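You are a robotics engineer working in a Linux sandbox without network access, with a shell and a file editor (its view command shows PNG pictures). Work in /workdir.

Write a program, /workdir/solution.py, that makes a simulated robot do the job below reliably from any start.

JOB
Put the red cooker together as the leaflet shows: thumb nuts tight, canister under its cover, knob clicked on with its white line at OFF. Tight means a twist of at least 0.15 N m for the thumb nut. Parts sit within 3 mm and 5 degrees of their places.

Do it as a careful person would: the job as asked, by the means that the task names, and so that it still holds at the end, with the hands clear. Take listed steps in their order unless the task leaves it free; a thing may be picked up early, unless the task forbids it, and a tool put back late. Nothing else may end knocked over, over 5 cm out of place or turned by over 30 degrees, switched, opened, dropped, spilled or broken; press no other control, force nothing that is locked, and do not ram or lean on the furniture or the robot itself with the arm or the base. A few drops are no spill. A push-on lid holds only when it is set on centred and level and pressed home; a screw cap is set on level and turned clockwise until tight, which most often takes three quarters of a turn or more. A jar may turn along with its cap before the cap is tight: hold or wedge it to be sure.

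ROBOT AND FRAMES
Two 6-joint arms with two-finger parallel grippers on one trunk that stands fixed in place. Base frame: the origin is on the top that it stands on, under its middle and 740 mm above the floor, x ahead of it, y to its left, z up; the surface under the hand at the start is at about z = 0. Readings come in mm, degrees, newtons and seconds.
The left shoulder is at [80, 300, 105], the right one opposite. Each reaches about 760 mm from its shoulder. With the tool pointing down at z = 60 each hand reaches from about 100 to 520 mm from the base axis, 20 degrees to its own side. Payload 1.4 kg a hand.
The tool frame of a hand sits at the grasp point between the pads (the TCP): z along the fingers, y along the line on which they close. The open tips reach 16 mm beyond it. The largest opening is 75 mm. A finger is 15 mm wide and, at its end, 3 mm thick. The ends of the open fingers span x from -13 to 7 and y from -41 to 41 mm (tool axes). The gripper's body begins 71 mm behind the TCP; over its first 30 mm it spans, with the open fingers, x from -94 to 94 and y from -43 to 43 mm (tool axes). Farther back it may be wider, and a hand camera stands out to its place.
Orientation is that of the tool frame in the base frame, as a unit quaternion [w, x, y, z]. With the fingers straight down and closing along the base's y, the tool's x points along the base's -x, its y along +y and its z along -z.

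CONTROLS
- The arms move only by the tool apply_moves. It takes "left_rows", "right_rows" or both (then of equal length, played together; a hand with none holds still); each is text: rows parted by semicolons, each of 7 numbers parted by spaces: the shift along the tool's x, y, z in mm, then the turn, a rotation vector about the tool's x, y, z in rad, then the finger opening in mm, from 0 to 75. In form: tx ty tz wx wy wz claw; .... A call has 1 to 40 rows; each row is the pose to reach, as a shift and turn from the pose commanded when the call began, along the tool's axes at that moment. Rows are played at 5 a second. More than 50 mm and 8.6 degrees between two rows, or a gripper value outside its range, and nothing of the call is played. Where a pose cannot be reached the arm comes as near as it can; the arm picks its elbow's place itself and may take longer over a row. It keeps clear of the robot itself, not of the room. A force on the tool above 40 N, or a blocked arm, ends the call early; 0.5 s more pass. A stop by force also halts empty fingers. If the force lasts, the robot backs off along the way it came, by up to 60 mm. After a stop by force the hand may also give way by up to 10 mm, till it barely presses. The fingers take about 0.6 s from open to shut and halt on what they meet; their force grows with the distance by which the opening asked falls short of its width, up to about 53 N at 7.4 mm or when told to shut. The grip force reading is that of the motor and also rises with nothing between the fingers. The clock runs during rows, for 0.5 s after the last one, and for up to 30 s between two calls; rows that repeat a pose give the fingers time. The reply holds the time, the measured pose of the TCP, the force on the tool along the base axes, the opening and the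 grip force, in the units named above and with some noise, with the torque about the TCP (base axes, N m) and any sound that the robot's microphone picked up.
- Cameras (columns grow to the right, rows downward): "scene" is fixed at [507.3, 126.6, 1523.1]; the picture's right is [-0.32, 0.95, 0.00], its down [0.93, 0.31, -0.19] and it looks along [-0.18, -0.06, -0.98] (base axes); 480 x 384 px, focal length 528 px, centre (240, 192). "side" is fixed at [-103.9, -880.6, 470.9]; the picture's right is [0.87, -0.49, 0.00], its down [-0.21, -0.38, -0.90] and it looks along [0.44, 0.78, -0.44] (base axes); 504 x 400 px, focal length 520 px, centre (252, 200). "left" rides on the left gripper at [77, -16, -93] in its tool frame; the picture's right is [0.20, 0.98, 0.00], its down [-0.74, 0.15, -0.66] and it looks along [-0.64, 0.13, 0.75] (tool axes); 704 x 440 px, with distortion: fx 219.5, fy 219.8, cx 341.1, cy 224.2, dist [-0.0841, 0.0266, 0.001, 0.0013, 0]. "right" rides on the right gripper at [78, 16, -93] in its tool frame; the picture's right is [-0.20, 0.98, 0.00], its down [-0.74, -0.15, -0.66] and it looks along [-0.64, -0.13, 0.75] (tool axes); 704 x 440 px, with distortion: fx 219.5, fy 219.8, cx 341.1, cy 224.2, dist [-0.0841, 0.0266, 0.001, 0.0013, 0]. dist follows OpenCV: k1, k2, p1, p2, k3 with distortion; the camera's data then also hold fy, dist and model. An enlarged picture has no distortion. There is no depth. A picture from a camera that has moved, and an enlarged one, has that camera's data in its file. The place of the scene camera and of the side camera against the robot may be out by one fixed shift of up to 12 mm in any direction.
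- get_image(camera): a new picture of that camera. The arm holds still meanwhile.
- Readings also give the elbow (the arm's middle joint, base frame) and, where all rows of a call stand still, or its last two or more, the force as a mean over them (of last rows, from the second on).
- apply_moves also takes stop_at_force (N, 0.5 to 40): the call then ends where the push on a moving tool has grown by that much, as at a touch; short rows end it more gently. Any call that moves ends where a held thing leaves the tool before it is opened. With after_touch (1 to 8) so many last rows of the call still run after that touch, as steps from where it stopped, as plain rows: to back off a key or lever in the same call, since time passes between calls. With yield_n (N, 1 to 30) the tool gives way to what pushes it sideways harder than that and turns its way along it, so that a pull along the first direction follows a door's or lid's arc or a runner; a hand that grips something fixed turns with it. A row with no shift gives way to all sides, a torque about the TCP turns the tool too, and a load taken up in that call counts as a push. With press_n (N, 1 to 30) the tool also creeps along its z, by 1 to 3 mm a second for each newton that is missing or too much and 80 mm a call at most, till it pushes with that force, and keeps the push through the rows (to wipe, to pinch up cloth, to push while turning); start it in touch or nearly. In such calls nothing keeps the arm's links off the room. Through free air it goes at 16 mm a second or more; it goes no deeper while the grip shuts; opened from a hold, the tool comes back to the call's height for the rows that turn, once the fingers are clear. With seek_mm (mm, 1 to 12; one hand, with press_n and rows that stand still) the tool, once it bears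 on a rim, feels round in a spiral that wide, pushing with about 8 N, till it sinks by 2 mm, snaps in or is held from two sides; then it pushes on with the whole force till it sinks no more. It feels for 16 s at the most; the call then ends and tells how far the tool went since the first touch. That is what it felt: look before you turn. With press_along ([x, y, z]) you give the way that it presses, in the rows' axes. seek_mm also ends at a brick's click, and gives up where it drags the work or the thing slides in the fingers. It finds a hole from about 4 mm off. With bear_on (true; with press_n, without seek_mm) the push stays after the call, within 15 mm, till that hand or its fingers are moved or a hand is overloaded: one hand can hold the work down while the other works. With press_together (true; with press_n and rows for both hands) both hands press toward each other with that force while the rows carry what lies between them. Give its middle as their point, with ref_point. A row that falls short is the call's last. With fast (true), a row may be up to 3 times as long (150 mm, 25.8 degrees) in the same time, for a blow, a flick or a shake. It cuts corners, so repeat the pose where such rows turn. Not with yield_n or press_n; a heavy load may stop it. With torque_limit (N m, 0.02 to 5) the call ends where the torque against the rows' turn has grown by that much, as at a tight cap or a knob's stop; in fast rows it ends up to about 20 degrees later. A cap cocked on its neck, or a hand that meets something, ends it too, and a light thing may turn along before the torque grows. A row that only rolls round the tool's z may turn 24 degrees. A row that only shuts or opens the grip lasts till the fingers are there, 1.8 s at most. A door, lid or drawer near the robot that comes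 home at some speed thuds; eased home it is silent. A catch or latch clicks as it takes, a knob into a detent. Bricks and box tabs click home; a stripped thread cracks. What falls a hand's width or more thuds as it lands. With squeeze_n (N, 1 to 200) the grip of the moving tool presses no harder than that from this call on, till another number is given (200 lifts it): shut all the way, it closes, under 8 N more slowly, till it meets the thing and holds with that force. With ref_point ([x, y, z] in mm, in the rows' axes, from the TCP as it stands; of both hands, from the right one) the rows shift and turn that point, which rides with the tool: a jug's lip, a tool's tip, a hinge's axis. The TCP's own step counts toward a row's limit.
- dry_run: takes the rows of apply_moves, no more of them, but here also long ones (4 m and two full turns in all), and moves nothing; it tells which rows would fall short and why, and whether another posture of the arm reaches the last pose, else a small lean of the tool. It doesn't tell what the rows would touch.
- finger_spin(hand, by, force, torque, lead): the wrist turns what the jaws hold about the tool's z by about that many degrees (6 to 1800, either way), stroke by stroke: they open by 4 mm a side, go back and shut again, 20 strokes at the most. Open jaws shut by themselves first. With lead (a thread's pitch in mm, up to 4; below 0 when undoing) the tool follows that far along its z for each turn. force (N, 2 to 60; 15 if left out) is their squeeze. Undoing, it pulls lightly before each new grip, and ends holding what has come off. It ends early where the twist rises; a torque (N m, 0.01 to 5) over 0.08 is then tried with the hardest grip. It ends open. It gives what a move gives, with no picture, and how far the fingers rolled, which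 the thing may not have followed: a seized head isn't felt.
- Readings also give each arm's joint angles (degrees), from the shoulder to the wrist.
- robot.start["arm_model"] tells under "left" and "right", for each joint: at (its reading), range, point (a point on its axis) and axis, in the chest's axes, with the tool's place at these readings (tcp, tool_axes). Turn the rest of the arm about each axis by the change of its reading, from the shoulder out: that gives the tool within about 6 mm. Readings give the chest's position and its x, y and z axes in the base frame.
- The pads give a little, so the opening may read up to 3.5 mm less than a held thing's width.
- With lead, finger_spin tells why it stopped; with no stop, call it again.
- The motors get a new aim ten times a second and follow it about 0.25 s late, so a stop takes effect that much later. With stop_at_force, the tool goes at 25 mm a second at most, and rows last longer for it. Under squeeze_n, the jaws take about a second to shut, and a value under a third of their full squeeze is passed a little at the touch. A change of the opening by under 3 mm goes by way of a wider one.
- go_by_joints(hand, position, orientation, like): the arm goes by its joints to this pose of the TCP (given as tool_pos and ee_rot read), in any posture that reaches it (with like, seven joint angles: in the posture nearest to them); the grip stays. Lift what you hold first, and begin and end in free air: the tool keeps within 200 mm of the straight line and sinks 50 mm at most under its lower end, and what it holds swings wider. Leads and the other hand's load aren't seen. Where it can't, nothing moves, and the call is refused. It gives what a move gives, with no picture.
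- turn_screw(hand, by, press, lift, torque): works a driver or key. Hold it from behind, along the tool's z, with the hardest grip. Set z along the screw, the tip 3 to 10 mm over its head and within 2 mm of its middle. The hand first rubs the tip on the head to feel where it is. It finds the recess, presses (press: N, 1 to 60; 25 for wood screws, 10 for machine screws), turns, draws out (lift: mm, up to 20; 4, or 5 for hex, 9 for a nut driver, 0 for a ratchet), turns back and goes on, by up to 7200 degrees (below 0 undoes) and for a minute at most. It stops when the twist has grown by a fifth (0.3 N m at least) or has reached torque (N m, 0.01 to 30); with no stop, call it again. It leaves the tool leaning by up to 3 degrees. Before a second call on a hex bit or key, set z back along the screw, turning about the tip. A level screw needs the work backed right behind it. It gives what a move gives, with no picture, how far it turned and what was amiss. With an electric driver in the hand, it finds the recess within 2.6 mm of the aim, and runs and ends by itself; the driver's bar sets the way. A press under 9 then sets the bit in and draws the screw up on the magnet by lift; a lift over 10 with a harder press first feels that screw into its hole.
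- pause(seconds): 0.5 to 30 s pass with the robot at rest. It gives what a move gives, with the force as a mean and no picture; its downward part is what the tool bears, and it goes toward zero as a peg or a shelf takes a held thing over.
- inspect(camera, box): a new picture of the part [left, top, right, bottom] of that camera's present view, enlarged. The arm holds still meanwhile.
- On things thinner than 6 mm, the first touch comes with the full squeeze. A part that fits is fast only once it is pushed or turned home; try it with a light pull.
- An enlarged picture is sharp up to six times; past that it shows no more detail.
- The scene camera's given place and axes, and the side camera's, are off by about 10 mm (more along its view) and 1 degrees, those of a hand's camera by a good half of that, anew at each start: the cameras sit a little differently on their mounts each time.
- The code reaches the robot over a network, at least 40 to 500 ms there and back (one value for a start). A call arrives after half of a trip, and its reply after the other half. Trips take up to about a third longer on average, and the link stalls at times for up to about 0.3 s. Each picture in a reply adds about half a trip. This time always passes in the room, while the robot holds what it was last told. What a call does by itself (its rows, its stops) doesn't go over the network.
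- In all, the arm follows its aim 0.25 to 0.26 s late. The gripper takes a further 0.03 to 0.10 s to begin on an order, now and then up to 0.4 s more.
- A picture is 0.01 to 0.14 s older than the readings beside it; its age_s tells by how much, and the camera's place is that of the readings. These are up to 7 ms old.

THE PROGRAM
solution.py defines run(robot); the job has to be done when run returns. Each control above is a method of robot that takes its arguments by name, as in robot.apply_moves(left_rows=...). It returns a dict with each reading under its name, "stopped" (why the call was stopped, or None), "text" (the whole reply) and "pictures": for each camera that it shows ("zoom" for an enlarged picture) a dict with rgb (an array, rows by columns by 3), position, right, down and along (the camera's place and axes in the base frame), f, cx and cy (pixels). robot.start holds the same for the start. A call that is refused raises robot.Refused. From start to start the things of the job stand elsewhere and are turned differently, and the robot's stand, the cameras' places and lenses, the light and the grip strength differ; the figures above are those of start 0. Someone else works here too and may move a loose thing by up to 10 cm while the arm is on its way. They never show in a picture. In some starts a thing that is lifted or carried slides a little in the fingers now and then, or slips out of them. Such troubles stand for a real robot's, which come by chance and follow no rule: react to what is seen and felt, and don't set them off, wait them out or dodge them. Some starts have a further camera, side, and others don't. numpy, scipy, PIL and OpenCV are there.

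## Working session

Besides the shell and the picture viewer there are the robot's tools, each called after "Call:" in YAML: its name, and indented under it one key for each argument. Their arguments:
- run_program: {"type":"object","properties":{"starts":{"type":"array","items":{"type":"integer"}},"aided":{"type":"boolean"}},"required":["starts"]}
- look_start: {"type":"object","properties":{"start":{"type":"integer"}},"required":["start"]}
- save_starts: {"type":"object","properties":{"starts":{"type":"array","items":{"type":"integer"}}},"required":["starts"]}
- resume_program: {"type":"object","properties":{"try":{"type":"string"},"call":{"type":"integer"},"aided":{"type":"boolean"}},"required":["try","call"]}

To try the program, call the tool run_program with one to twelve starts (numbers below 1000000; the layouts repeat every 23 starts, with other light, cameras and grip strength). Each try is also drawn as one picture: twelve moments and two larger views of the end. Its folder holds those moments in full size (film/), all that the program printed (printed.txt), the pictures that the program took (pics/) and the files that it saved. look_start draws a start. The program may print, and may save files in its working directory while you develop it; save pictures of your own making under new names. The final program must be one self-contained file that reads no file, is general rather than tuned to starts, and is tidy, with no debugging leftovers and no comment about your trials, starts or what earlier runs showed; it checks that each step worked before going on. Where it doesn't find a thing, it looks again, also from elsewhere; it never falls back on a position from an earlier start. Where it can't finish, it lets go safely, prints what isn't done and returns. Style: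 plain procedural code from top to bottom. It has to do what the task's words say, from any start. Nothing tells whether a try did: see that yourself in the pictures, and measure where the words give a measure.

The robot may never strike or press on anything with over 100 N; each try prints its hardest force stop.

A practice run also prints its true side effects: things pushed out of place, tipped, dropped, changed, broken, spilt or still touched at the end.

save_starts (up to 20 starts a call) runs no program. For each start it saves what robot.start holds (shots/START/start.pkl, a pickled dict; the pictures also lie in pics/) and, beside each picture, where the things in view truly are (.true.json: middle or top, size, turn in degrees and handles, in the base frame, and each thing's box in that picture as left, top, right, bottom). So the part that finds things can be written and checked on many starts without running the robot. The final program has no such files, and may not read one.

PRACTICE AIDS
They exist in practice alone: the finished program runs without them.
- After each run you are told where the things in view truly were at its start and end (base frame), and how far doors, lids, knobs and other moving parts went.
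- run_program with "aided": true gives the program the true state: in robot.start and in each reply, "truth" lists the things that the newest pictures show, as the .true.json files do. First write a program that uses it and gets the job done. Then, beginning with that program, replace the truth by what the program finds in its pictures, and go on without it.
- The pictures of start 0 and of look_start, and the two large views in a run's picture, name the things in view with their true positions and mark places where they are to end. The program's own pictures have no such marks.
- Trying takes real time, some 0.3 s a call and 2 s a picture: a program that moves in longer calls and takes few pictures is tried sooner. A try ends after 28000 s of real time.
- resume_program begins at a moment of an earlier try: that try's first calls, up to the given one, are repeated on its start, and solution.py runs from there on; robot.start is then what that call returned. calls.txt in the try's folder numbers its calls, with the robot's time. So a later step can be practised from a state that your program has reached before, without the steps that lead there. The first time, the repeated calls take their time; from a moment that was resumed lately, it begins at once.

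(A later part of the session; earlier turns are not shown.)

```bash
cd /workdir && cat src/c_parts.py src/d_arm.py
```

```text
# ---------------------------------------------------------------- the parts

BOARD = 8.0
DECK = 60.0
FLOOR = DECK + 3
STUDS = [(62, 62), (-62, -62)]
BAY = shift(158.8, 30.7)
SPINDLE = shift(159, -93)
ROUND = 15
LEANS = np.arange(-65, 71, 5)


def peg(r, z0, z1, tip_r, taper):
    return merge(cone(r, z0, r, z1 - taper, 1, (0,)), cone(r, z1 - taper, tip_r, z1, 1, (1,)))


def pegs_shape():
    return merge(peg(8.9, 62, 81.8, 6.5, 4.8), *[moved(peg(3, 62, 72.4, 2, 3.1), shift(*xy)) for xy in STUDS])


def cooker_shape():
    yoke = [prism(rect(x0, x1, -66.7, -61.8), 11, z, 2)
            for x0, x1, z in ((-27.6, -17.7, 43.5), (-17.7, 17.7, 23.3), (17.7, 27.6, 43.5))]
    bay = merge(walls(-46.8, 46.8, -90.7, 90.7, 3.5, 11, 71.7, 3), prism(rect(-19.8, 19.8, 79.2, 87.2), 11, 37.8, 2), *yoke)
    valve = merge(rounded(-47.1, 46.6, -30, 32.9, 8, 72.6, 5.2, 3), peg(3, 72.6, 82.8, 1.8, 2.8),
                  loop([(-30, -5.1), (-23, 0), (-30, 5.1)], 72.8, 1))
    return merge(rounded(-111.5, 112, -122.6, 122.6, 8, 62, 5.2, 3), walls(-111, 111, -111, 111, 3.1, 62, 67.7, 3),
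                 pegs_shape(), moved(bay, BAY), moved(valve, SPINDLE))


def pan_shape():
    outer = rect(58.4, 97.6, -6.6, 6.6)
    socket = merge(solid(outer, 3, 17), loop(outer, 17, 1.2, 1), loop(rect(60.8, 95.2, -4.2, 4.2), 17, 1.2, -1))
    return merge(walls(-105, 105, -105, 105, 2, 0, 22, 3), solid(rect(-105, 105, -105, 105), 0, 3), circle(11.4, 3, 1.5),
                 *[moved(circle(4.3, 3, 1.2), shift(*xy)) for xy in STUDS],
                 *[moved(socket, turn(2, a)) for a in (0, 90, 180, 270)])


def nut_shape():
    return merge(cone(13, 7, 13, 18, 1), cone(8, 0, 8, 7, 1), circle(3.25, 18, 0.7), circle(3.25, 0, 0.7))


def base_shape():
    return merge(cone(22.1, 0, 22.1, 9, 1.5), cone(28, 9, 28, 18, 1.5), cone(18, 18, 18, 23.5, 1.5),
                 cone(18, 23.5, 16.5, 25, 1.5, (1,)), circle(9.5, 25, 1.2), circle(9.5, 0, 1.2))


def ring_shape():
    return merge(cone(29, 0, 29, 14, 1.5), circle(18.55, 14, 1.5), circle(18.55, 0, 1.5))


def cap_shape():
    return merge(cone(17.5, 0, 17.5, 8.5, 1.5), cone(29, 8.5, 29, 16, 1.5))


def prong_shape():
    outline = np.array([(-3.7, 2.1), (-1.9, 0.3), (25.9, 0.3), (27.7, 2.1), (27.7, 45.9), (21.9, 51.7), (-27.7, 51.7),
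                        (-27.7, 44.2), (-3.7, 31.2)])
    pieces = [solid([*piece, (-3.7, 51.7)], -2.95, 2.95) for piece in (outline[:6], outline[6:])]
    return moved(merge(cage(outline, -2.95, 2.95, 1.2), *pieces), turn(0, 90))


def knob_shape():
    return merge(cone(19, 0, 16, 11.2, 1.2), rounded(-17.9, 17.9, -5.8, 5.8, 9.2, 26.2, 2.5, 1),
                 loop(rect(-17, -3, -1.5, 1.5), 26.4, 0.6, 1))


def canister_shape():
    return moved(merge(cone(25, -45.7, 25, 70.4, 2), cone(25, 70.4, 24, 77.5, 2, ()), circle(25, 37.9, 2), circle(25, 54.4, 2),
                       cone(25, -48.5, 25, -45.7, 2, ()), cone(18.2, -58.5, 25, -48.5, 2, ()),
                       cone(15.2, -69.4, 15.2, -58.5, 1.5, (0,)), cone(2, -77.5, 2, -69.4, 1)), turn(0, -90))


def cover_shape():
    return merge(prism(rect(-47, 47, -91, 91), 6, 8.4, 3), solid(rect(-42, 42, -86, 86), 0, 6),
                 rounded(-5.8, 5.8, -27.8, 27.8, 7.4, 26, 3, 1.2))


def all_round(T, step):
    return [turn(2, a) @ T for a in range(0, 360, step)]


def both_ways(*poses):
    return [T @ turn(2, a) for T in poses for a in (0, 180)]


def grip_at(pinch, lean):
    """The tool's pose with the pads' middle at the pinch, closing along its y, the tips equally low at any lean."""
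    T = turn(1, 180 - lean) @ shift(1, 0, -9.5)
    lowest = carry(T, [[6.1, 0, 15.2], [0.5, 0, 16], [-5.1, 0, 15.2]])[:, 2].min()
    return pinch @ shift(z=-6.5 - lowest) @ T


def kind(name, shape, paint, period, count=1, lies=(), proof=0.47, guide=None, play=0.0, entry=0.0, peek=0.0, slop=(2.4, 2.4),
         proud=0.0, tip=0, pinches=()):
    """What is known of a part. Turned about its z by the period it looks the same. It also lies rolled about its x.

    It counts as found if the share proof of its edges shows. The guide is the part that centres it. It is lined up
    at the height peek over its seat and engages at the height entry, from as far off as the slop (along its x
    and y). Until it is screwed or pressed home, it stands proud by so much. The fingers open by play to let go
    of it, and with up to tip degrees of lean it then rights itself. Its pinches come in groups, each with its width
    there, the best first.
    """
    middle = (shape.points.min(0) + shape.points.max(0)) / 2
    corners = shape.points[ConvexHull(shape.points).vertices]
    rests = [turn(0, roll) @ shift(*-middle) for roll in (0, *lies)]
    grips = [(grip_at(pinch, lean), width, ((lean - 8) / 22) ** 2 + rank ** 1.5)
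             for rank, (width, group) in enumerate(pinches) for pinch in group for lean in LEANS]
    return Record(name=name, shape=shape, paint=paint, period=period, count=count, proof=proof, guide=guide, play=play,
                  entry=entry, peek=peek or entry + 12, slop=slop, proud=proud, tip=tip, middle=middle, corners=corners,
                  radius=norm(corners - middle).max(), rests=[shift(z=-carry(T, corners)[:, 2].min()) @ T for T in rests],
                  spins=np.array(all_round(EYE, period)), grips=np.array([g[0] for g in grips]),
                  widths=np.array([g[1] for g in grips]), dislike=np.array([g[2] for g in grips]))


def from_aside(height, rolls, out=0.0):
    """Pinches along a part's x, for when it lies rolled about that axis."""
    return both_ways(*[shift(z=height) @ turn(0, -roll) @ shift(z=out) @ ACROSS for roll in rolls])


ACROSS = turn(2, 90)
COOKER = kind('cooker', cooker_shape(), 'red', 360, proof=0.3)
PAN = kind('drip pan', pan_shape(), 'black', 180, guide=COOKER, play=12, entry=13, peek=16,
           pinches=[(2, both_ways(*[turn(2, a) @ shift(x, 104, 14.5) for a in (0, 90) for x in (-26, 26)]))])
NUT = kind('thumb nut', nut_shape(), 'brass', ROUND, count=2, lies=(90, 180, 54), proof=0.44, guide=COOKER, play=14,
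           entry=9.5, tip=25, slop=(1.2, 1.2), proud=6.3,
           pinches=[(26, [shift(z=13)]), (26, [shift(z=12.5) @ turn(1, roll) for roll in (90, -90)])])
BASE = kind('burner base', base_shape(), 'steel', ROUND, guide=COOKER, play=12, entry=19, pinches=[(56, [shift(z=13.5)])])
RING = kind('flame ring', ring_shape(), 'brass', ROUND, guide=BASE, play=12, entry=7,
            pinches=[(58, [shift(z=10.5)]), (12, both_ways(shift(0, 23, 10.5)))])
CAP = kind('burner cap', cap_shape(), 'black', ROUND, guide=RING, play=12, entry=9, pinches=[(58, [shift(z=14.5)])])
PRONG = kind('pot prong', prong_shape(), 'black', 360, count=4, lies=(90, -90), proof=0.58, guide=PAN, play=7, entry=14,
             slop=(3, 1.5), pinches=[(56, from_aside(42, (0,))), (56, from_aside(46, (0,))),
                                     (5.9, both_ways(shift(11, 0, 38), shift(-8, 0, 43))), (56, from_aside(45, (90, -90), 5))])
KNOB = kind('control knob', knob_shape(), 'black', 360, lies=(110, -110, 180), proof=0.52, guide=COOKER, play=14,
            entry=10, tip=40, slop=(1.2, 1.2), proud=5,
            pinches=[(11.6, both_ways(shift(z=20))), (35.8, from_aside(20, (0,))), (35.8, from_aside(17, (90, -90)))])
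CANISTER = kind('gas canister', canister_shape(), 'blue', 360, guide=COOKER, play=6, entry=25, peek=67,
                pinches=[(50, both_ways(*[shift(0, y, 2) @ ACROSS for y in ys])) for ys in ([8], [-20, 36])])
COVER = kind('canister cover', cover_shape(), 'red', 180, guide=COOKER, play=14, entry=6, slop=(2, 2),
             pinches=[(55.6, [shift(z=18)]), (11.6, [shift(z=18) @ ACROSS])])

# The steps of the leaflet: each part with its seats in the cooker's frame.
STEPS = [(PAN, [shift(z=DECK)]),
         (NUT, [shift(*xy, FLOOR) for xy in STUDS]),
         (BASE, [shift(z=FLOOR)]),
         (RING, [shift(z=FLOOR + 18)]),
         (CAP, [shift(z=FLOOR + 23.5)]),
         (PRONG, all_round(shift(66, 0, FLOOR), 90)),
         (KNOB, [SPINDLE @ shift(z=72.8)]),
         (CANISTER, [BAY @ shift(0, -0.5, 41)]),
         (COVER, [BAY @ shift(z=66)])]


# ---------------------------------------------------------------- the arms' kinematics and bulk

LOWEST = np.array([-148.0, -88, 14, -88, 2, -118])
HIGHEST = np.array([148.0, 118, 175, 88, 178, 118])
READY = np.array([0.0, 25, 73, 82, 90, 0])  # about here the tool's position reads truest


def links(side, q):
    """The frames of the shoulder, the elbow, the forearm's end, the wrist and the tool. Side is 1 (left) or -1."""
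    shoulder = shift(60, 300 * side, 105) @ turn(2, -side * q[0]) @ shift(20) @ turn(1, q[1])
    elbow = shoulder @ shift(z=264) @ turn(1, q[2])
    forearm = elbow @ shift(-60, 0, 245) @ turn(1, q[3])
    wrist = forearm @ shift(z=73.3) @ turn(0, -side * (q[4] - 90))
    return shoulder, elbow, forearm, wrist, wrist @ turn(2, -side * q[5]) @ shift(44, 0, 167)


def joints_for(side, T):
    """The joint angles for one tool pose or a stack of them. Beyond reach the elbow's angle leaves its range."""
    x, y, z = np.moveaxis(T[..., :3, 3] - T[..., :3, :3] @ [44, 0, 167] - [60, 300 * side, 105], -1, 0)
    bearing = np.arctan2(y, x)
    cos, sin = np.cos(bearing)[..., None], np.sin(bearing)[..., None]
    out, across = cos * T[..., 0, :3] + sin * T[..., 1, :3], cos * T[..., 1, :3] - sin * T[..., 0, :3]
    pitch = np.arctan2(out[..., 2], T[..., 2, 2]) % (2 * np.pi)
    r, h = np.hypot(x, y) - 20 - 73.3 * np.sin(pitch), z - 73.3 * np.cos(pitch)
    stretch = (r * r + h * h - 264 ** 2 - 252.24 ** 2) / (2 * 264 * 252.24)
    bend = np.arccos(np.clip(stretch, -1, 1))
    lift = np.arctan2(r, h) - np.arctan2(252.24 * np.sin(bend), 264 + 252.24 * np.cos(bend))
    elbow = bend + np.arctan2(60, 245) - np.maximum(stretch - 1, 0)
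    return np.degrees(np.stack([-side * bearing, lift, elbow, pitch - lift - elbow,
                                np.pi / 2 + side * np.arcsin(np.clip(across[..., 2], -1, 1)),
                                -side * np.arctan2(across[..., 0], across[..., 1])], -1))


def leeway(q):
    """How far each joint stays from the ends of its range."""
    return np.minimum(q - LOWEST, HIGHEST - q)


def folded(bearing):
    return np.array([bearing, -55, 138, 25, 90, 0.0])


def finger_edges(gap):
    corners = [((6.1, 0, 15.4), (6.5, 0, -12)), ((6.1, 0, 15.4), (-5.1, 0, 15.3)), ((-5.1, 0, 15.3), (-21, 0, -4.9)),
               ((6.5, 2.95, 15.4), (6.8, 7.7, -11.8)), ((6.8, 7.7, -11.8), (7.1, 19.4, -40))]
    return merge(*[line(*(np.array(pair) + [0, gap / 2, 0]) * [1, s, 1], 0.8) for pair in corners for s in (1, -1)])


def finger_hulls(gap):
    """The fingers and the gripper's body, a little oversize, as things that hide others."""
    tip = np.array([[x, y, z] for z, back, thick in ((17, -7, 4), (-13, -29, 9)) for x in (back, 8) for y in (-1, thick)])
    root = np.array([[x, y, z] for z, back, thick in ((-11, -27, 9), (-60, -90, 31)) for x in (back, 8) for y in (-1, thick)])
    return merge(*[hull((piece + [0, gap / 2, 0]) * [1, s, 1]) for piece in (tip, root) for s in (1, -1)],
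                 solid(rect(-110, 12, -gap / 2 - 34, gap / 2 + 34), -100, -55))


def beads(a, b, count):
    """Balls (x, y, z, radius) in a row."""
    return np.linspace(a, b, count)


# The robot keeps its hands, taken as wide open, out of these balls round the arms' feet.
GUARDED = np.concatenate([beads([60, y - 74, 27, 50], [60, y + 74, 27, 50], 5) for y in (300, -300)])


def hand_balls(side, gap):
    finger = np.r_[beads([4.3, 1.6, 13.5, 2.5], [2, 4, -12, 5], 6), beads([0, 6, -23, 7], [-4, 12, -50, 13], 3),
                   beads([-3.6, 1.6, 13.5, 2.5], [-32, 6, -28, 7], 9), beads([-44, 9, -38, 10], [-95, 11, -56, 13], 5),
                   beads([-5, 13, -63, 15], [-65, 13, -63, 15], 3)]
    finger[:, 1] += gap / 2
    body = [[x, y, -82, 24] for x in (-15, -44, -73) for y in (-22, 22)]
    return np.r_[finger, finger * [1, -1, 1, 1], body, beads([-44, 0, -110, 38], [-44, 0, -190, 38], 3),
                 beads([10, -5 * side, -116, 16], [82, -16 * side, -99, 25], 3)]


def placed_balls(T, balls):
    return np.c_[carry(T, balls[:, :3]), balls[:, 3]]


def arm_balls(side, q, hand):
    """Balls that cover the foot and the upper arm, the forearm, and the hand."""
    shoulder, elbow, forearm, _, tool = links(side, q)
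    return (np.r_[beads([60, 300 * side, 20, 42], [60, 300 * side, 60, 42], 2),
                  placed_balls(shoulder, np.r_[[[4, 0, 0, 62]], beads([0, 0, 40, 37], [0, 0, 264, 37], 7)])],
            np.r_[placed_balls(elbow, beads([-50, 0, 0, 45], [-60, 0, 245, 40], 6)),
                  placed_balls(forearm, np.array([[-68.0, 0, 66, 48]]))],
            placed_balls(tool, hand))


def wrapped(balls):
    """A convex hull round some balls."""
    out = unit(np.delete(np.indices((3, 3, 3)).reshape(3, -1).T - 1.0, 13, 0))
    return model(hulls=[np.c_[out, -(out @ balls[:, :3].T + balls[:, 3]).max(1)]])


def bundle(hulls):
    """Convex hulls packed for clearance."""
    return np.concatenate(hulls), np.cumsum([0] + [len(h) for h in hulls[:-1]])


def clearance(balls, packed):
    planes, firsts = packed
    return (np.maximum.reduceat(planes[:, :3] @ balls[:, :3].T + planes[:, 3:], firsts) - balls[:, 3]).min()


def separation(a, b):
    return (norm(a[:, None, :3] - b[:, :3]) - a[:, 3:] - b[:, 3]).min()
```

```bash
cd /workdir && cat src/e_room.py src/f_move.py src/g_look.py
```

```text
# ---------------------------------------------------------------- what is known of the room

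cell = Record()


class Setback(Exception):
    """A step did not work out and has to be taken again."""


def make_arm(name, side):
    """The true joint angles differ from the read ones by the offsets, and the whole hand is off by the drift.

    For the readings to come out as wanted, the motors have to aim beyond them by the sag.
    """
    zero = np.zeros(6)
    return Record(name=name, side=side, offsets=zero, drift=np.zeros(3), read=zero, want=zero, sag=zero, aim=zero,
                  in_step=False, gap=75.0, held=None, width=0.0, grip=EYE, steady_grip=EYE, first_grip=EYE,
                  open_hand=hand_balls(side, 75), parked=folded(-45), failures=[], given_mount=EYE, seen_mount=EYE, mount=EYE)


def make_thing(kind, T):
    """Once a thing is mounted, its place holds its pose in the cooker's frame."""
    return Record(kind=kind, T=T, place=None)


def other(arm):
    return cell.arms[arm is cell.arms[0]]


def pose_at(arm, q):
    """The tool's true pose when the joints read q."""
    return shift(*arm.drift) @ links(arm.side, q + arm.offsets)[-1]


def joints_at(arm, T):
    return joints_for(arm.side, shift(*-arm.drift) @ T) - arm.offsets


def tool(arm):
    return pose_at(arm, arm.read)


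def body_at(arm, q, hand):
    foot, forearm, balls = arm_balls(arm.side, q + arm.offsets, hand)
    return foot, forearm + [*arm.drift, 0], balls + [*arm.drift, 0]


def middle_of(thing):
    return carry(thing.T, thing.kind.middle)


def on_edge(kind, T):
    """Whether this is a prong that stands upright."""
    return kind is PRONG and tilt_of(T) < 38


def forget(thing):
    cell.things = [t for t in cell.things if t is not thing or t.place is not None]


def hulls_at(m, T, swell=0.0):
    return [planes @ inv(T) - [0, 0, 0, swell] for planes in m.hulls]


def leaflet():
    """The space behind the cooker where the leaflet leans."""
    return hull([[x, cell.middle + y, z] for y in (-235, 235) for x, z in ((cell.foot, 0), (900, 0), (cell.foot + 200, 275), (900, 275))])


def footings():
    """The foot of the robot's pole and the foot plates of its arms."""
    return merge(cone(56, 0, 56, 65, 9), *[solid(rect(20, 100, y - 104, y + 104), 0, 8) for y in (300, -300)])


def fence():
    """The table, the robot's footings and pole, the leaflet, and the walls behind and to the left."""
    pole = merge(cone(40, 0, 40, 130, 9), moved(cone(30, 0, 80, 800, 9), shift(z=110) @ turn(1, -20)))
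    hulls = [np.array([[0, 0, 1, 3.0]])] + footings().hulls + pole.hulls
    if cell.cooker:
        spots = np.array([middle_of(thing) for thing in cell.things])
        back, left = max(725, spots[:, 0].max() + 60), max(cell.middle + 580, spots[:, 1].max() + 60)
        hulls += leaflet().hulls + [np.array([[-1, 0, 0, back]]), np.array([[0, -1, 0, left]])]
    return hulls


def obstacles(without=(), extra=()):
    """All that a hand must keep off. Loose things are given the further berth."""
    hulls = fence() + cell.fixtures + list(extra)
    for thing in cell.things:
        if not any(thing is t for t in (*without, *[arm.held for arm in cell.arms])):
            exact = thing.kind is COOKER or thing.place is not None
            hulls += hulls_at(thing.kind.shape, thing.T, 0 if exact else cell.berth)
    return bundle(hulls)


def room(arm, q, hand, packed, alone=False):
    """The least distance from the arm to the obstacles, and to the robot itself. Alone, the other arm is parked."""
    foot, forearm, balls = body_at(arm, q, hand)
    moving, mate = np.r_[forearm, balls], other(arm)
    mate_balls = np.concatenate(body_at(mate, mate.parked if alone else mate.read, mate.open_hand[::2]))
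    read_foot, _, read_hand = arm_balls(arm.side, q, arm.open_hand)
    return (clearance(np.r_[foot[-2:], moving], packed),
            min(separation(foot, balls) + 8, separation(read_foot, read_hand) + 6, separation(GUARDED, read_hand),
                separation(moving, mate_balls) - 20))


def bulk(arm):
    """Balls that cover the hand and what it holds."""
    hand = hand_balls(arm.side, max(arm.gap, cell.reply[arm.name + '_finger_gap']))
    if arm.held is None:
        return hand
    points = arm.held.kind.shape.points
    points = carry(arm.grip, points[::len(points) // 70 + 1])
    return np.r_[hand, np.c_[points, np.full(len(points), 2.0)]]


# ---------------------------------------------------------------- moving

TUCKED = np.array([-15.0, 85, 65, 90])


def ask(control, **arguments):
    """Call a control of the robot and take in its readings."""
    try:
        reply = getattr(cell.robot, control)(**arguments)
    except cell.robot.Refused as refusal:
        raise Setback(f'{control} was refused: {refusal}') from None
    take_readings(reply)
    return reply


def read_pose(reply, arm):
    T = shift(*reply[arm.name + '_tool_pos'])
    T[:3, :3] = Rotation.from_quat(np.roll(reply[arm.name + '_ee_rot'], -1)).as_matrix()
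    return T


def take_readings(reply):
    cell.reply = reply
    for arm in cell.arms:
        arm.read = joints_for(arm.side, read_pose(reply, arm))


def finger_gap(arm):
    return cell.reply[arm.name + '_finger_gap']


def push_on(arm):
    return cell.reply[arm.name + '_force'][2]


def start_afresh(arm):
    arm.aim, arm.want, arm.sag, arm.in_step = arm.read, arm.read, np.zeros(6), False


def play(arm, aims, pace=30.0, **options):
    """Lead the motors through these joint angles, by about pace mm a row. False if the arm was held up."""
    rows, degrees = [arm.aim], 16 if options.get('fast') else min(7.5, pace / 2)
    for aim in aims:
        poses = [links(arm.side, q)[-1] for q in np.linspace(rows[-1], aim, 7)]
        steps = [inv(a) @ b for a, b in zip(poses, poses[1:])]
        count = 6 * max(max(norm(D[:3, 3]) / pace, angle_of(D) / degrees) for D in steps)
        rows += list(np.linspace(rows[-1], aim, int(count) + 2)[1:])
    rows = rows[1:] + rows[-1:]
    for first in range(0, len(rows), 40):
        back = inv(links(arm.side, arm.aim)[-1])
        text = '; '.join(' '.join(f'{v:.5f}' for v in (*to_twist(back @ links(arm.side, q)[-1]), arm.gap))
                         for q in rows[first:first + 40])
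        reply = ask('apply_moves', **{arm.name + '_rows': text}, **options)
        arm.aim = rows[first:first + 40][-1]
        if reply['stopped'] or 'out of reach' in reply['text']:
            start_afresh(arm)
            return False
    return True


def follow(arm, path, pace=30.0, **options):
    """Go through these readings of the joints, allowing for the sag so far."""
    arm.want = path[-1]
    return play(arm, np.clip(np.array(path) + arm.sag, LOWEST + 0.5, HIGHEST - 0.5), pace, **options)


def straight(arm, goal, pace):
    """Joint angles along the straight line to the goal."""
    start = pose_at(arm, arm.want)
    way = to_twist(inv(start) @ goal)
    count = int(max(norm(way[:3]), 2 * np.degrees(norm(way[3:]))) / (0.7 * pace)) + 1
    path = joints_at(arm, np.array([start @ from_twist(way * k / count) for k in range(1, count + 1)]))
    if leeway(path[-1]).min() < -1:
        raise Setback('the pose is out of reach')
    return path


def glide(arm, goal, pace=8.0, **options):
    """Go straight to a tool pose. Gives the way from where the tool came to rest to the goal."""
    if not follow(arm, straight(arm, goal, pace), pace, **options):
        raise Setback(f'the {arm.name} arm was held up')
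    return goal[:3, 3] - tool(arm)[:3, 3]


def make_up(arm, miss):
    """From now on aim farther by this way, with the three big joints."""
    J = np.array([(pose_at(arm, arm.read + 0.01 * e) - tool(arm))[:3, 3] for e in np.eye(6)[:3]]).T * 100
    arm.sag = arm.sag + np.r_[np.linalg.solve(J.T @ J + 0.02 * np.eye(3), J.T @ miss), 0, 0, 0]


def learn_sag(arm, gain):
    arm.sag = np.clip(arm.sag + gain * (arm.want - arm.read), -6, 6)


def settle(arm, goal):
    """Go to a tool pose in free air, and learn how far each joint sags there."""
    for _ in range(3):
        miss = glide(arm, goal, 12)
        if norm(miss) < 2.5 and abs(arm.want - arm.read).max() < 1:
            break
        learn_sag(arm, 0.8)


def swoop(arm, goal, tolerance):
    """Come down onto a pose again and again by the same loop, so that the joints' friction acts alike, until it is met."""
    aside = turn(2, -arm.side * arm.read[0])[:3, 1]
    loop_poses = [shift(*(s * aside + h * UP)) @ goal for s, h in ((0, 4), (3, 8), (3, 8), (1, 6), (0, 4), (0, 2), (0, 0))]
    for _ in range(5):
        if not follow(arm, joints_at(arm, np.array(loop_poses)), 10):
            raise Setback(f'the {arm.name} arm was held up')
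        miss = (goal @ arm.grip - tool(arm) @ arm.grip)[:3, 3]
        if norm(miss[:2]) < tolerance and abs(miss[2]) < 1.3 and angle_of(inv(goal) @ tool(arm)) < 0.7:
            break
        learn_sag(arm, 0.85)


def set_gap(arm, gap, **options):
    arm.gap = float(np.clip(gap, 0, 75))
    play(arm, [arm.aim] * 3, **options)


def above(arm, T, height):
    """Joint angles with the tool so high above a pose, leaning outward no more than it must."""
    bearing = np.degrees(np.arctan2(T[1, 3] - 300 * arm.side, T[0, 3] - 60))
    pivot = shift(*T[:3, 3]) @ turn(2, bearing)
    choices = joints_at(arm, np.array([shift(z=height) @ pivot @ turn(1, -lean) @ inv(pivot) @ T for lean in range(0, 60, 2)]))
    best = choices[np.argmax(np.minimum(leeway(choices).min(1), 3))]
    return np.clip(best, LOWEST + 2, HIGHEST - 2)


def hover(arm, T, height):
    """Joint angles about so high above a pose, and farther out if the hand needs room from its own arm."""
    outward = unit(np.r_[T[0, 3] - 60, T[1, 3] - 300 * arm.side, 0])
    choices = [above(arm, shift(*out * outward) @ T, height) for out in (0, 10, 20, 30, 45)]
    hand, packed = bulk(arm), obstacles()
    return max(choices, key=lambda q: min(*room(arm, q, hand, packed), 8))


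def route(arm, goal, margin):
    """The lowest way to the goal by the joints that keeps the margin from everything, else the clearest.

    Also gives by how much it falls short of the margin.
    """
    hand, packed, start, random = bulk(arm), obstacles(), arm.read, np.random.default_rng(0)
    ends = np.array([pose_at(arm, q) for q in (start, goal)])
    slack = np.array([room(arm, q, hand, packed) for q in (start, goal)])

    def way_out(k, height, tuck, stray):
        up = above(arm, ends[k], height) if height and ends[k][2, 2] < -0.5 else (start, goal)[k]
        out = up + np.r_[0, tuck * (TUCKED - up[1:5]), 0] + random.normal(0, stray, 6) * [1, 1, 1, 1, 1, 2]
        return [up, np.clip(out, LOWEST + 2, HIGHEST - 2) if stray else out]

    def judge(path, to_beat):
        verdict = (False, 0.0)
        for q in np.concatenate([np.linspace(a, b, int(abs(b - a).max() / 4) + 2)[1:] for a, b in zip([start] + path, path)]):
            rooms, away = room(arm, q, hand, packed), norm(ends[:, :3, 3] - pose_at(arm, q)[:3, 3])
            wanted = np.minimum([margin, 8], (slack - 2 + 0.3 * away[:, None]).min(0))
            verdict = bool((rooms < np.minimum(slack.min(0), 6) - 4).any()), max(verdict[1], *(wanted - rooms))
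            if verdict >= to_beat:
                break
        return verdict

    plain = [(0, 0, 0), (40, 0, 0), (80, 0, 0), (120, 0, 0), (50, 0.3, 0), (50, 0.6, 0), (50, 1, 0), (0, 0.5, 0), (0, 1, 0)]
    best, best_path = (True, 0.0), None
    for count, style in enumerate(plain + list(random.uniform([0, 0, 4], [60, 0.8, 14], (300, 3)))):
        path = [start, *way_out(0, *style), *way_out(1, *style)[::-1], goal]
        path = [b for a, b in zip(path, path[1:]) if abs(b - a).max() > 1e-6] or [goal]
        verdict = judge(path, best)
        if verdict < best:
            best, best_path = verdict, path
        if best <= (False, 0 if count < len(plain) - 1 else margin * (0.3 + count / 200)):
            break
    if best_path is None:
        raise Setback(f'the {arm.name} arm has no clear way')
    return best_path, best[1]


def travel(arm, goal, margin=20.0):
    """Go to joint angles through free air. Out there, bring the record of the motors' aim back in step."""
    path, shortfall = route(arm, goal, margin)
    if not follow(arm, path, 22 if arm.held or shortfall > margin / 3 else 36):
        raise Setback(f'the {arm.name} arm was held up')
    if not arm.in_step:
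        T = links(arm.side, arm.aim)[-1]
        ask('go_by_joints', hand=arm.name, position=T[:3, 3].tolist(),
            orientation=np.roll(Rotation.from_matrix(T[:3, :3]).as_quat(), 1).tolist())
        arm.in_step = True


def park(arm, bearings=(-45, -25)):
    """Fold the arm away, at the first of the bearings where there is room."""
    hand, packed = bulk(arm), obstacles()
    arm.parked = folded(next((b for b in bearings if min(room(arm, folded(b), hand, packed)) > 20), 0))
    if abs(arm.parked - arm.read).max() > 8:
        travel(arm, arm.parked)


# ---------------------------------------------------------------- looking

def eye_of(arm):
    """The true pose of a hand's camera or, with no arm, of the scene camera."""
    return tool(arm) @ arm.mount if arm else cell.scene


def eye_for(view):
    """Where a picture was taken from, by what is known now."""
    return pose_at(view.arm, view.read) @ view.arm.mount if view.arm else cell.scene


def picture_of(arm, box):
    """An enlarged picture, with the camera's true pose and with the pieces of the robot that screen its view."""
    reply = cell.robot.inspect(camera=arm.name if arm else 'scene', box=[int(v) for v in box])
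    view = make_view(reply['pictures']['zoom'])
    if arm:
        arm.read = view.read = joints_for(arm.side, view.T @ inv(arm.given_mount))
        view.screens = hulls_at(finger_hulls(finger_gap(arm)), inv(arm.mount))
    else:
        limbs = [balls for a in cell.arms for balls in body_at(a, a.read, hand_balls(a.side, a.gap))]
        view.screens = hulls_at(merge(*map(wrapped, limbs)), inv(cell.scene))
    view.arm, view.T = arm, eye_of(arm)
    return view


def snap(arm, points, border=0.0):
    """A picture that takes in the points and a border of so many mm round them."""
    lens = cell.lenses[arm.name if arm else 'scene']
    size = np.array(lens['rgb'].shape[1::-1])
    seen = carry(inv(eye_of(arm)), points)
    rays = np.concatenate([(seen[:, :2] + b) / np.maximum(seen[:, 2:], 20) for b in (border, -border)])
    rays = np.clip(rays, [-1.7, -1.1], [1.7, 0.55 if arm else 1.1])
    k1, k2 = lens.get('dist', np.zeros(2))[:2]
    square = (rays ** 2).sum(1, keepdims=True)
    pixels = np.clip([lens['cx'], lens['cy']] + lens['f'] * rays * (1 + k1 * square + k2 * square ** 2), 0, size)
    half = size / 2 * max((np.ptp(pixels, axis=0) / size).max(), 0.2)
    middle = np.clip((pixels.min(0) + pixels.max(0)) / 2, half, size - half)
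    return picture_of(arm, np.r_[middle - half, middle + half])


def blockers_in(view, things=()):
    hulls = list(view.screens)
    for thing in things:
        held = view.arm and view.arm.held is thing
        hulls += hulls_at(thing.kind.shape, inv(view.arm.mount) @ view.arm.grip if held else inv(view.T) @ thing.T, 1.0)
    return hulls


def sight(view, m, guesses, reach, trust, behind=(), keep=5):
    """Fit a model within reach mm of any of the guesses. Gives its best pose, how well that matches, and how firmly."""
    blockers = blockers_in(view, behind)
    guesses = [inv(view.T) @ T for T in guesses]
    pixels = min(reach * view.f / max(carry(guesses[0], m.points.mean(0))[2], 100), 130)
    starts = [(score, T, guess) for guess in guesses for score, T in slide(view, m, guess, pixels, blockers, 2)]
    starts = sorted(starts, key=lambda start: -start[0])[:keep] + [(0, guesses[0], guesses[0])]
    fits = []
    for _, T, guess in starts:
        T, firmness = refine(view, m, T, (14, 9, 5, 3, 2) if pixels > 20 else (7, 4, 3, 2), blockers, guess, trust)
        score, length = match(view, m, T, blockers)
        fits.append(Record(score=score, length=length, T=view.T @ T, seen=T, firmness=firmness))
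    return max(fits, key=lambda fit: fit.score)


def showing(kind, T):
    """A part's model at rest. An upright prong has its foot hidden in a socket."""
    return portion(kind.shape, lambda points: points[:, 2] > PRONG.entry) if on_edge(kind, T) else kind.shape


def by_holes(view, T, behind=()):
    """The pan's pose, or that pose after a quarter turn if its two holes show there."""
    holes = portion(PAN.shape, lambda points: abs(points[:, :2]).min(1) > 50)
    holes = portion(holes, lambda points: abs(points[:, :2]).max(1) < 70)
    here, across = [sight(view, holes, [T @ D], 2, stiffness(1, 0.3), behind, keep=1).score for D in (EYE, ACROSS)]
    return T @ ACROSS if across > max(here + 0.1, 0.35) else T


def over_cooker(point):
    return cell.cooker and (abs(carry(inv(cell.cooker.T), point) - COOKER.middle)[:2] < [158, 120]).all()


def mounted():
    return [thing for thing in cell.things if thing.place is not None]


def loose(kind):
    return [thing for thing in cell.things if thing.kind is kind and thing.place is None]


def holder_of(kind, seat):
    return next((thing for thing in mounted() if thing.kind is kind and norm((thing.place - seat)[:3, 3]) < 20), None)


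def assembly():
    return merge(COOKER.shape, *[moved(thing.kind.shape, thing.place) for thing in mounted()])


def set_cooker(T):
    cell.cooker.T = T
    for thing in mounted():
        thing.T = T @ thing.place


# ---------------------------------------------------------------- calibration

def find_fingers(arm):
    """Work out where the camera sits on the hand from how it sees the fingers."""
    m = finger_edges(finger_gap(arm))
    view = snap(arm, carry(tool(arm), m.points), 12)
    view.screens = []
    guesses = [view.T @ shift(z=depth) @ inv(arm.mount) for depth in range(-18, 19, 3)]
    return sight(view, m, guesses, 14, stiffness(6, 0.4), keep=8)


def weigh(fit, mm, degrees):
    """The square root of a fit's information matrix, allowing for a further error of so many mm and degrees."""
    spread = np.linalg.inv(fit.firmness + stiffness(50, 10)) + np.linalg.inv(stiffness(mm, degrees))
    return np.linalg.cholesky(np.linalg.inv(spread)).T


def adjust(sightings):
    """Find the cooker's pose, the arms' errors and the cameras' poses that agree best with the sightings."""
    first = cell.cooker.T
    spread = np.r_[100, 100, 20, 12, 12, 20, [0.02] * 3, np.tile(np.repeat([0.8, 3, 4, 0.4, 0.004], 3), 2)]
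    roots = [weigh(fit, 1, 0.3) if view.arm else weigh(fit, (2, 2, 6), (3, 3, 0.3)) for view, fit in sightings]

    def misses(x, weights):
        v = x * spread
        set_cooker(shift(*first[:2, 3] + v[:2]) @ turn(2, yaw_of(first) + v[2]))
        cell.scene = cell.given_scene @ from_twist(v[3:9])
        for arm, own in zip(cell.arms, (v[9:24], v[24:])):
            arm.offsets, arm.mount = own[:6], from_twist(own[9:]) @ arm.seen_mount
            arm.drift = own[6:9] + (links(arm.side, READY)[-1] - links(arm.side, READY + arm.offsets)[-1])[:3, 3]
        return np.concatenate([x] + [weight * root @ to_twist(inv(eye_for(view) @ fit.seen) @ cell.cooker.T)
                                     for (view, fit), root, weight in zip(sightings, roots, weights)])

    x, even = np.zeros(len(spread)), np.ones(len(sightings))
    weights = even
    for _ in range(4):
        x = least_squares(misses, x, method='lm', ftol=1e-3, args=(weights,)).x
        weights = 1 / np.hypot(1, norm(misses(x, even)[len(x):].reshape(-1, 6)) / 4)


def lookouts(arm, points, count):
    """Postures, as unlike each other as can be, from which a hand's camera sees most of the points."""
    random = np.random.default_rng(0)
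    packed, hand, screen = obstacles(), bulk(arm), hulls_at(finger_hulls(75), inv(arm.mount))
    x, y = points.mean(0)[:2] - [60, 300 * arm.side]
    bearing = -arm.side * np.degrees(np.arctan2(y, x))
    found = []
    for q in random.uniform([bearing - 25, -25, 35, 45, 70, -100], [bearing + 25, 55, 115, 83, 110, 100], (4000, 6)):
        T = pose_at(arm, q)
        if 150 < T[2, 3] < 260 and T[2, 2] < -0.6:
            seen = carry(inv(T @ arm.mount), points)
            inside = (abs(seen[:, 0]) < 1.2 * seen[:, 2]) & (abs(seen[:, 1] + 0.25 * seen[:, 2]) < 0.7 * seen[:, 2])
            share = np.mean(inside & ~hidden(screen, seen, np.zeros(3)))
            if share > 0.3 and leeway(q).min() > 3 and min(np.subtract(room(arm, q, hand, packed), [50, 20])) > 0:
                found.append((share - norm(seen).mean() / 1500, q))
    found = np.array([q for _, q in sorted(found, key=lambda f: -f[0])[:8 * count]])
    chosen = list(found[:1])
    while 0 < len(chosen) < min(count, len(found)):
        chosen.append(found[norm((found[:, None] - chosen) * [1, 1, 1, 1, 2, 0.4]).min(1).argmax()])
    return chosen


def calibrate_mount(arm):
    """Look at the fingers against several backgrounds until two views agree."""
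    fits = []
    for q in lookouts(arm, carry(cell.cooker.T, COOKER.shape.points[::10]), 5):
        travel(arm, q, 40)
        fits.append(find_fingers(arm))
        best = max(fits, key=lambda fit: fit.score)
        if sum(norm(fit.seen[:3, 3] - best.seen[:3, 3]) < 1.2 for fit in fits) > 1:
            break
    arm.mount = arm.seen_mount = inv(best.seen)


def calibrate(arm, sightings):
    """Learn the arm's errors from views of the cooker, searching less widely as the views come to agree."""
    calibrate_mount(arm)
    views = []
    for q in lookouts(arm, carry(cell.cooker.T, COOKER.shape.points[::10]), 7):
        travel(arm, q, 40)
        ask('pause', seconds=0.5)
        views.append(snap(arm, carry(cell.cooker.T, COOKER.corners), 30))
    random, centre = np.random.default_rng(0), shift(*COOKER.middle)
    fits, doubt = [Record(score=0.0)] * len(views), 1.0
    for _ in range(7):
        for k, view in enumerate(views):
            view.T = eye_for(view)
            swings = random.normal(0, doubt, (int(50 * doubt), 6)) * [15, 15, 12, 0.05, 0.05, 0.05]
            guesses = [cell.cooker.T @ centre @ from_twist(v) @ inv(centre) for v in (np.zeros(6), *swings)]
            fit = sight(view, COOKER.shape, guesses, 45 * doubt, stiffness(30, 6))
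            fit = sight(view, COOKER.shape, [fit.T], 4, stiffness(10, 2), keep=1)
            fits[k], view.slopes = max(fits[k], fit, key=lambda f: f.score), {}
        least = max(0.42, (0.75 + 0.15 * doubt) * sorted(fit.score for fit in fits)[-2])
        good = [(view, fit) for view, fit in zip(views, fits) if fit.score > least]
        adjust(sightings + good)
        doubt *= 0.35 if len(good) > 1 else 1
        if doubt < 0.1:
            return sightings + good
    raise Setback(f'the {arm.name} hand camera does not make out the cooker')
```

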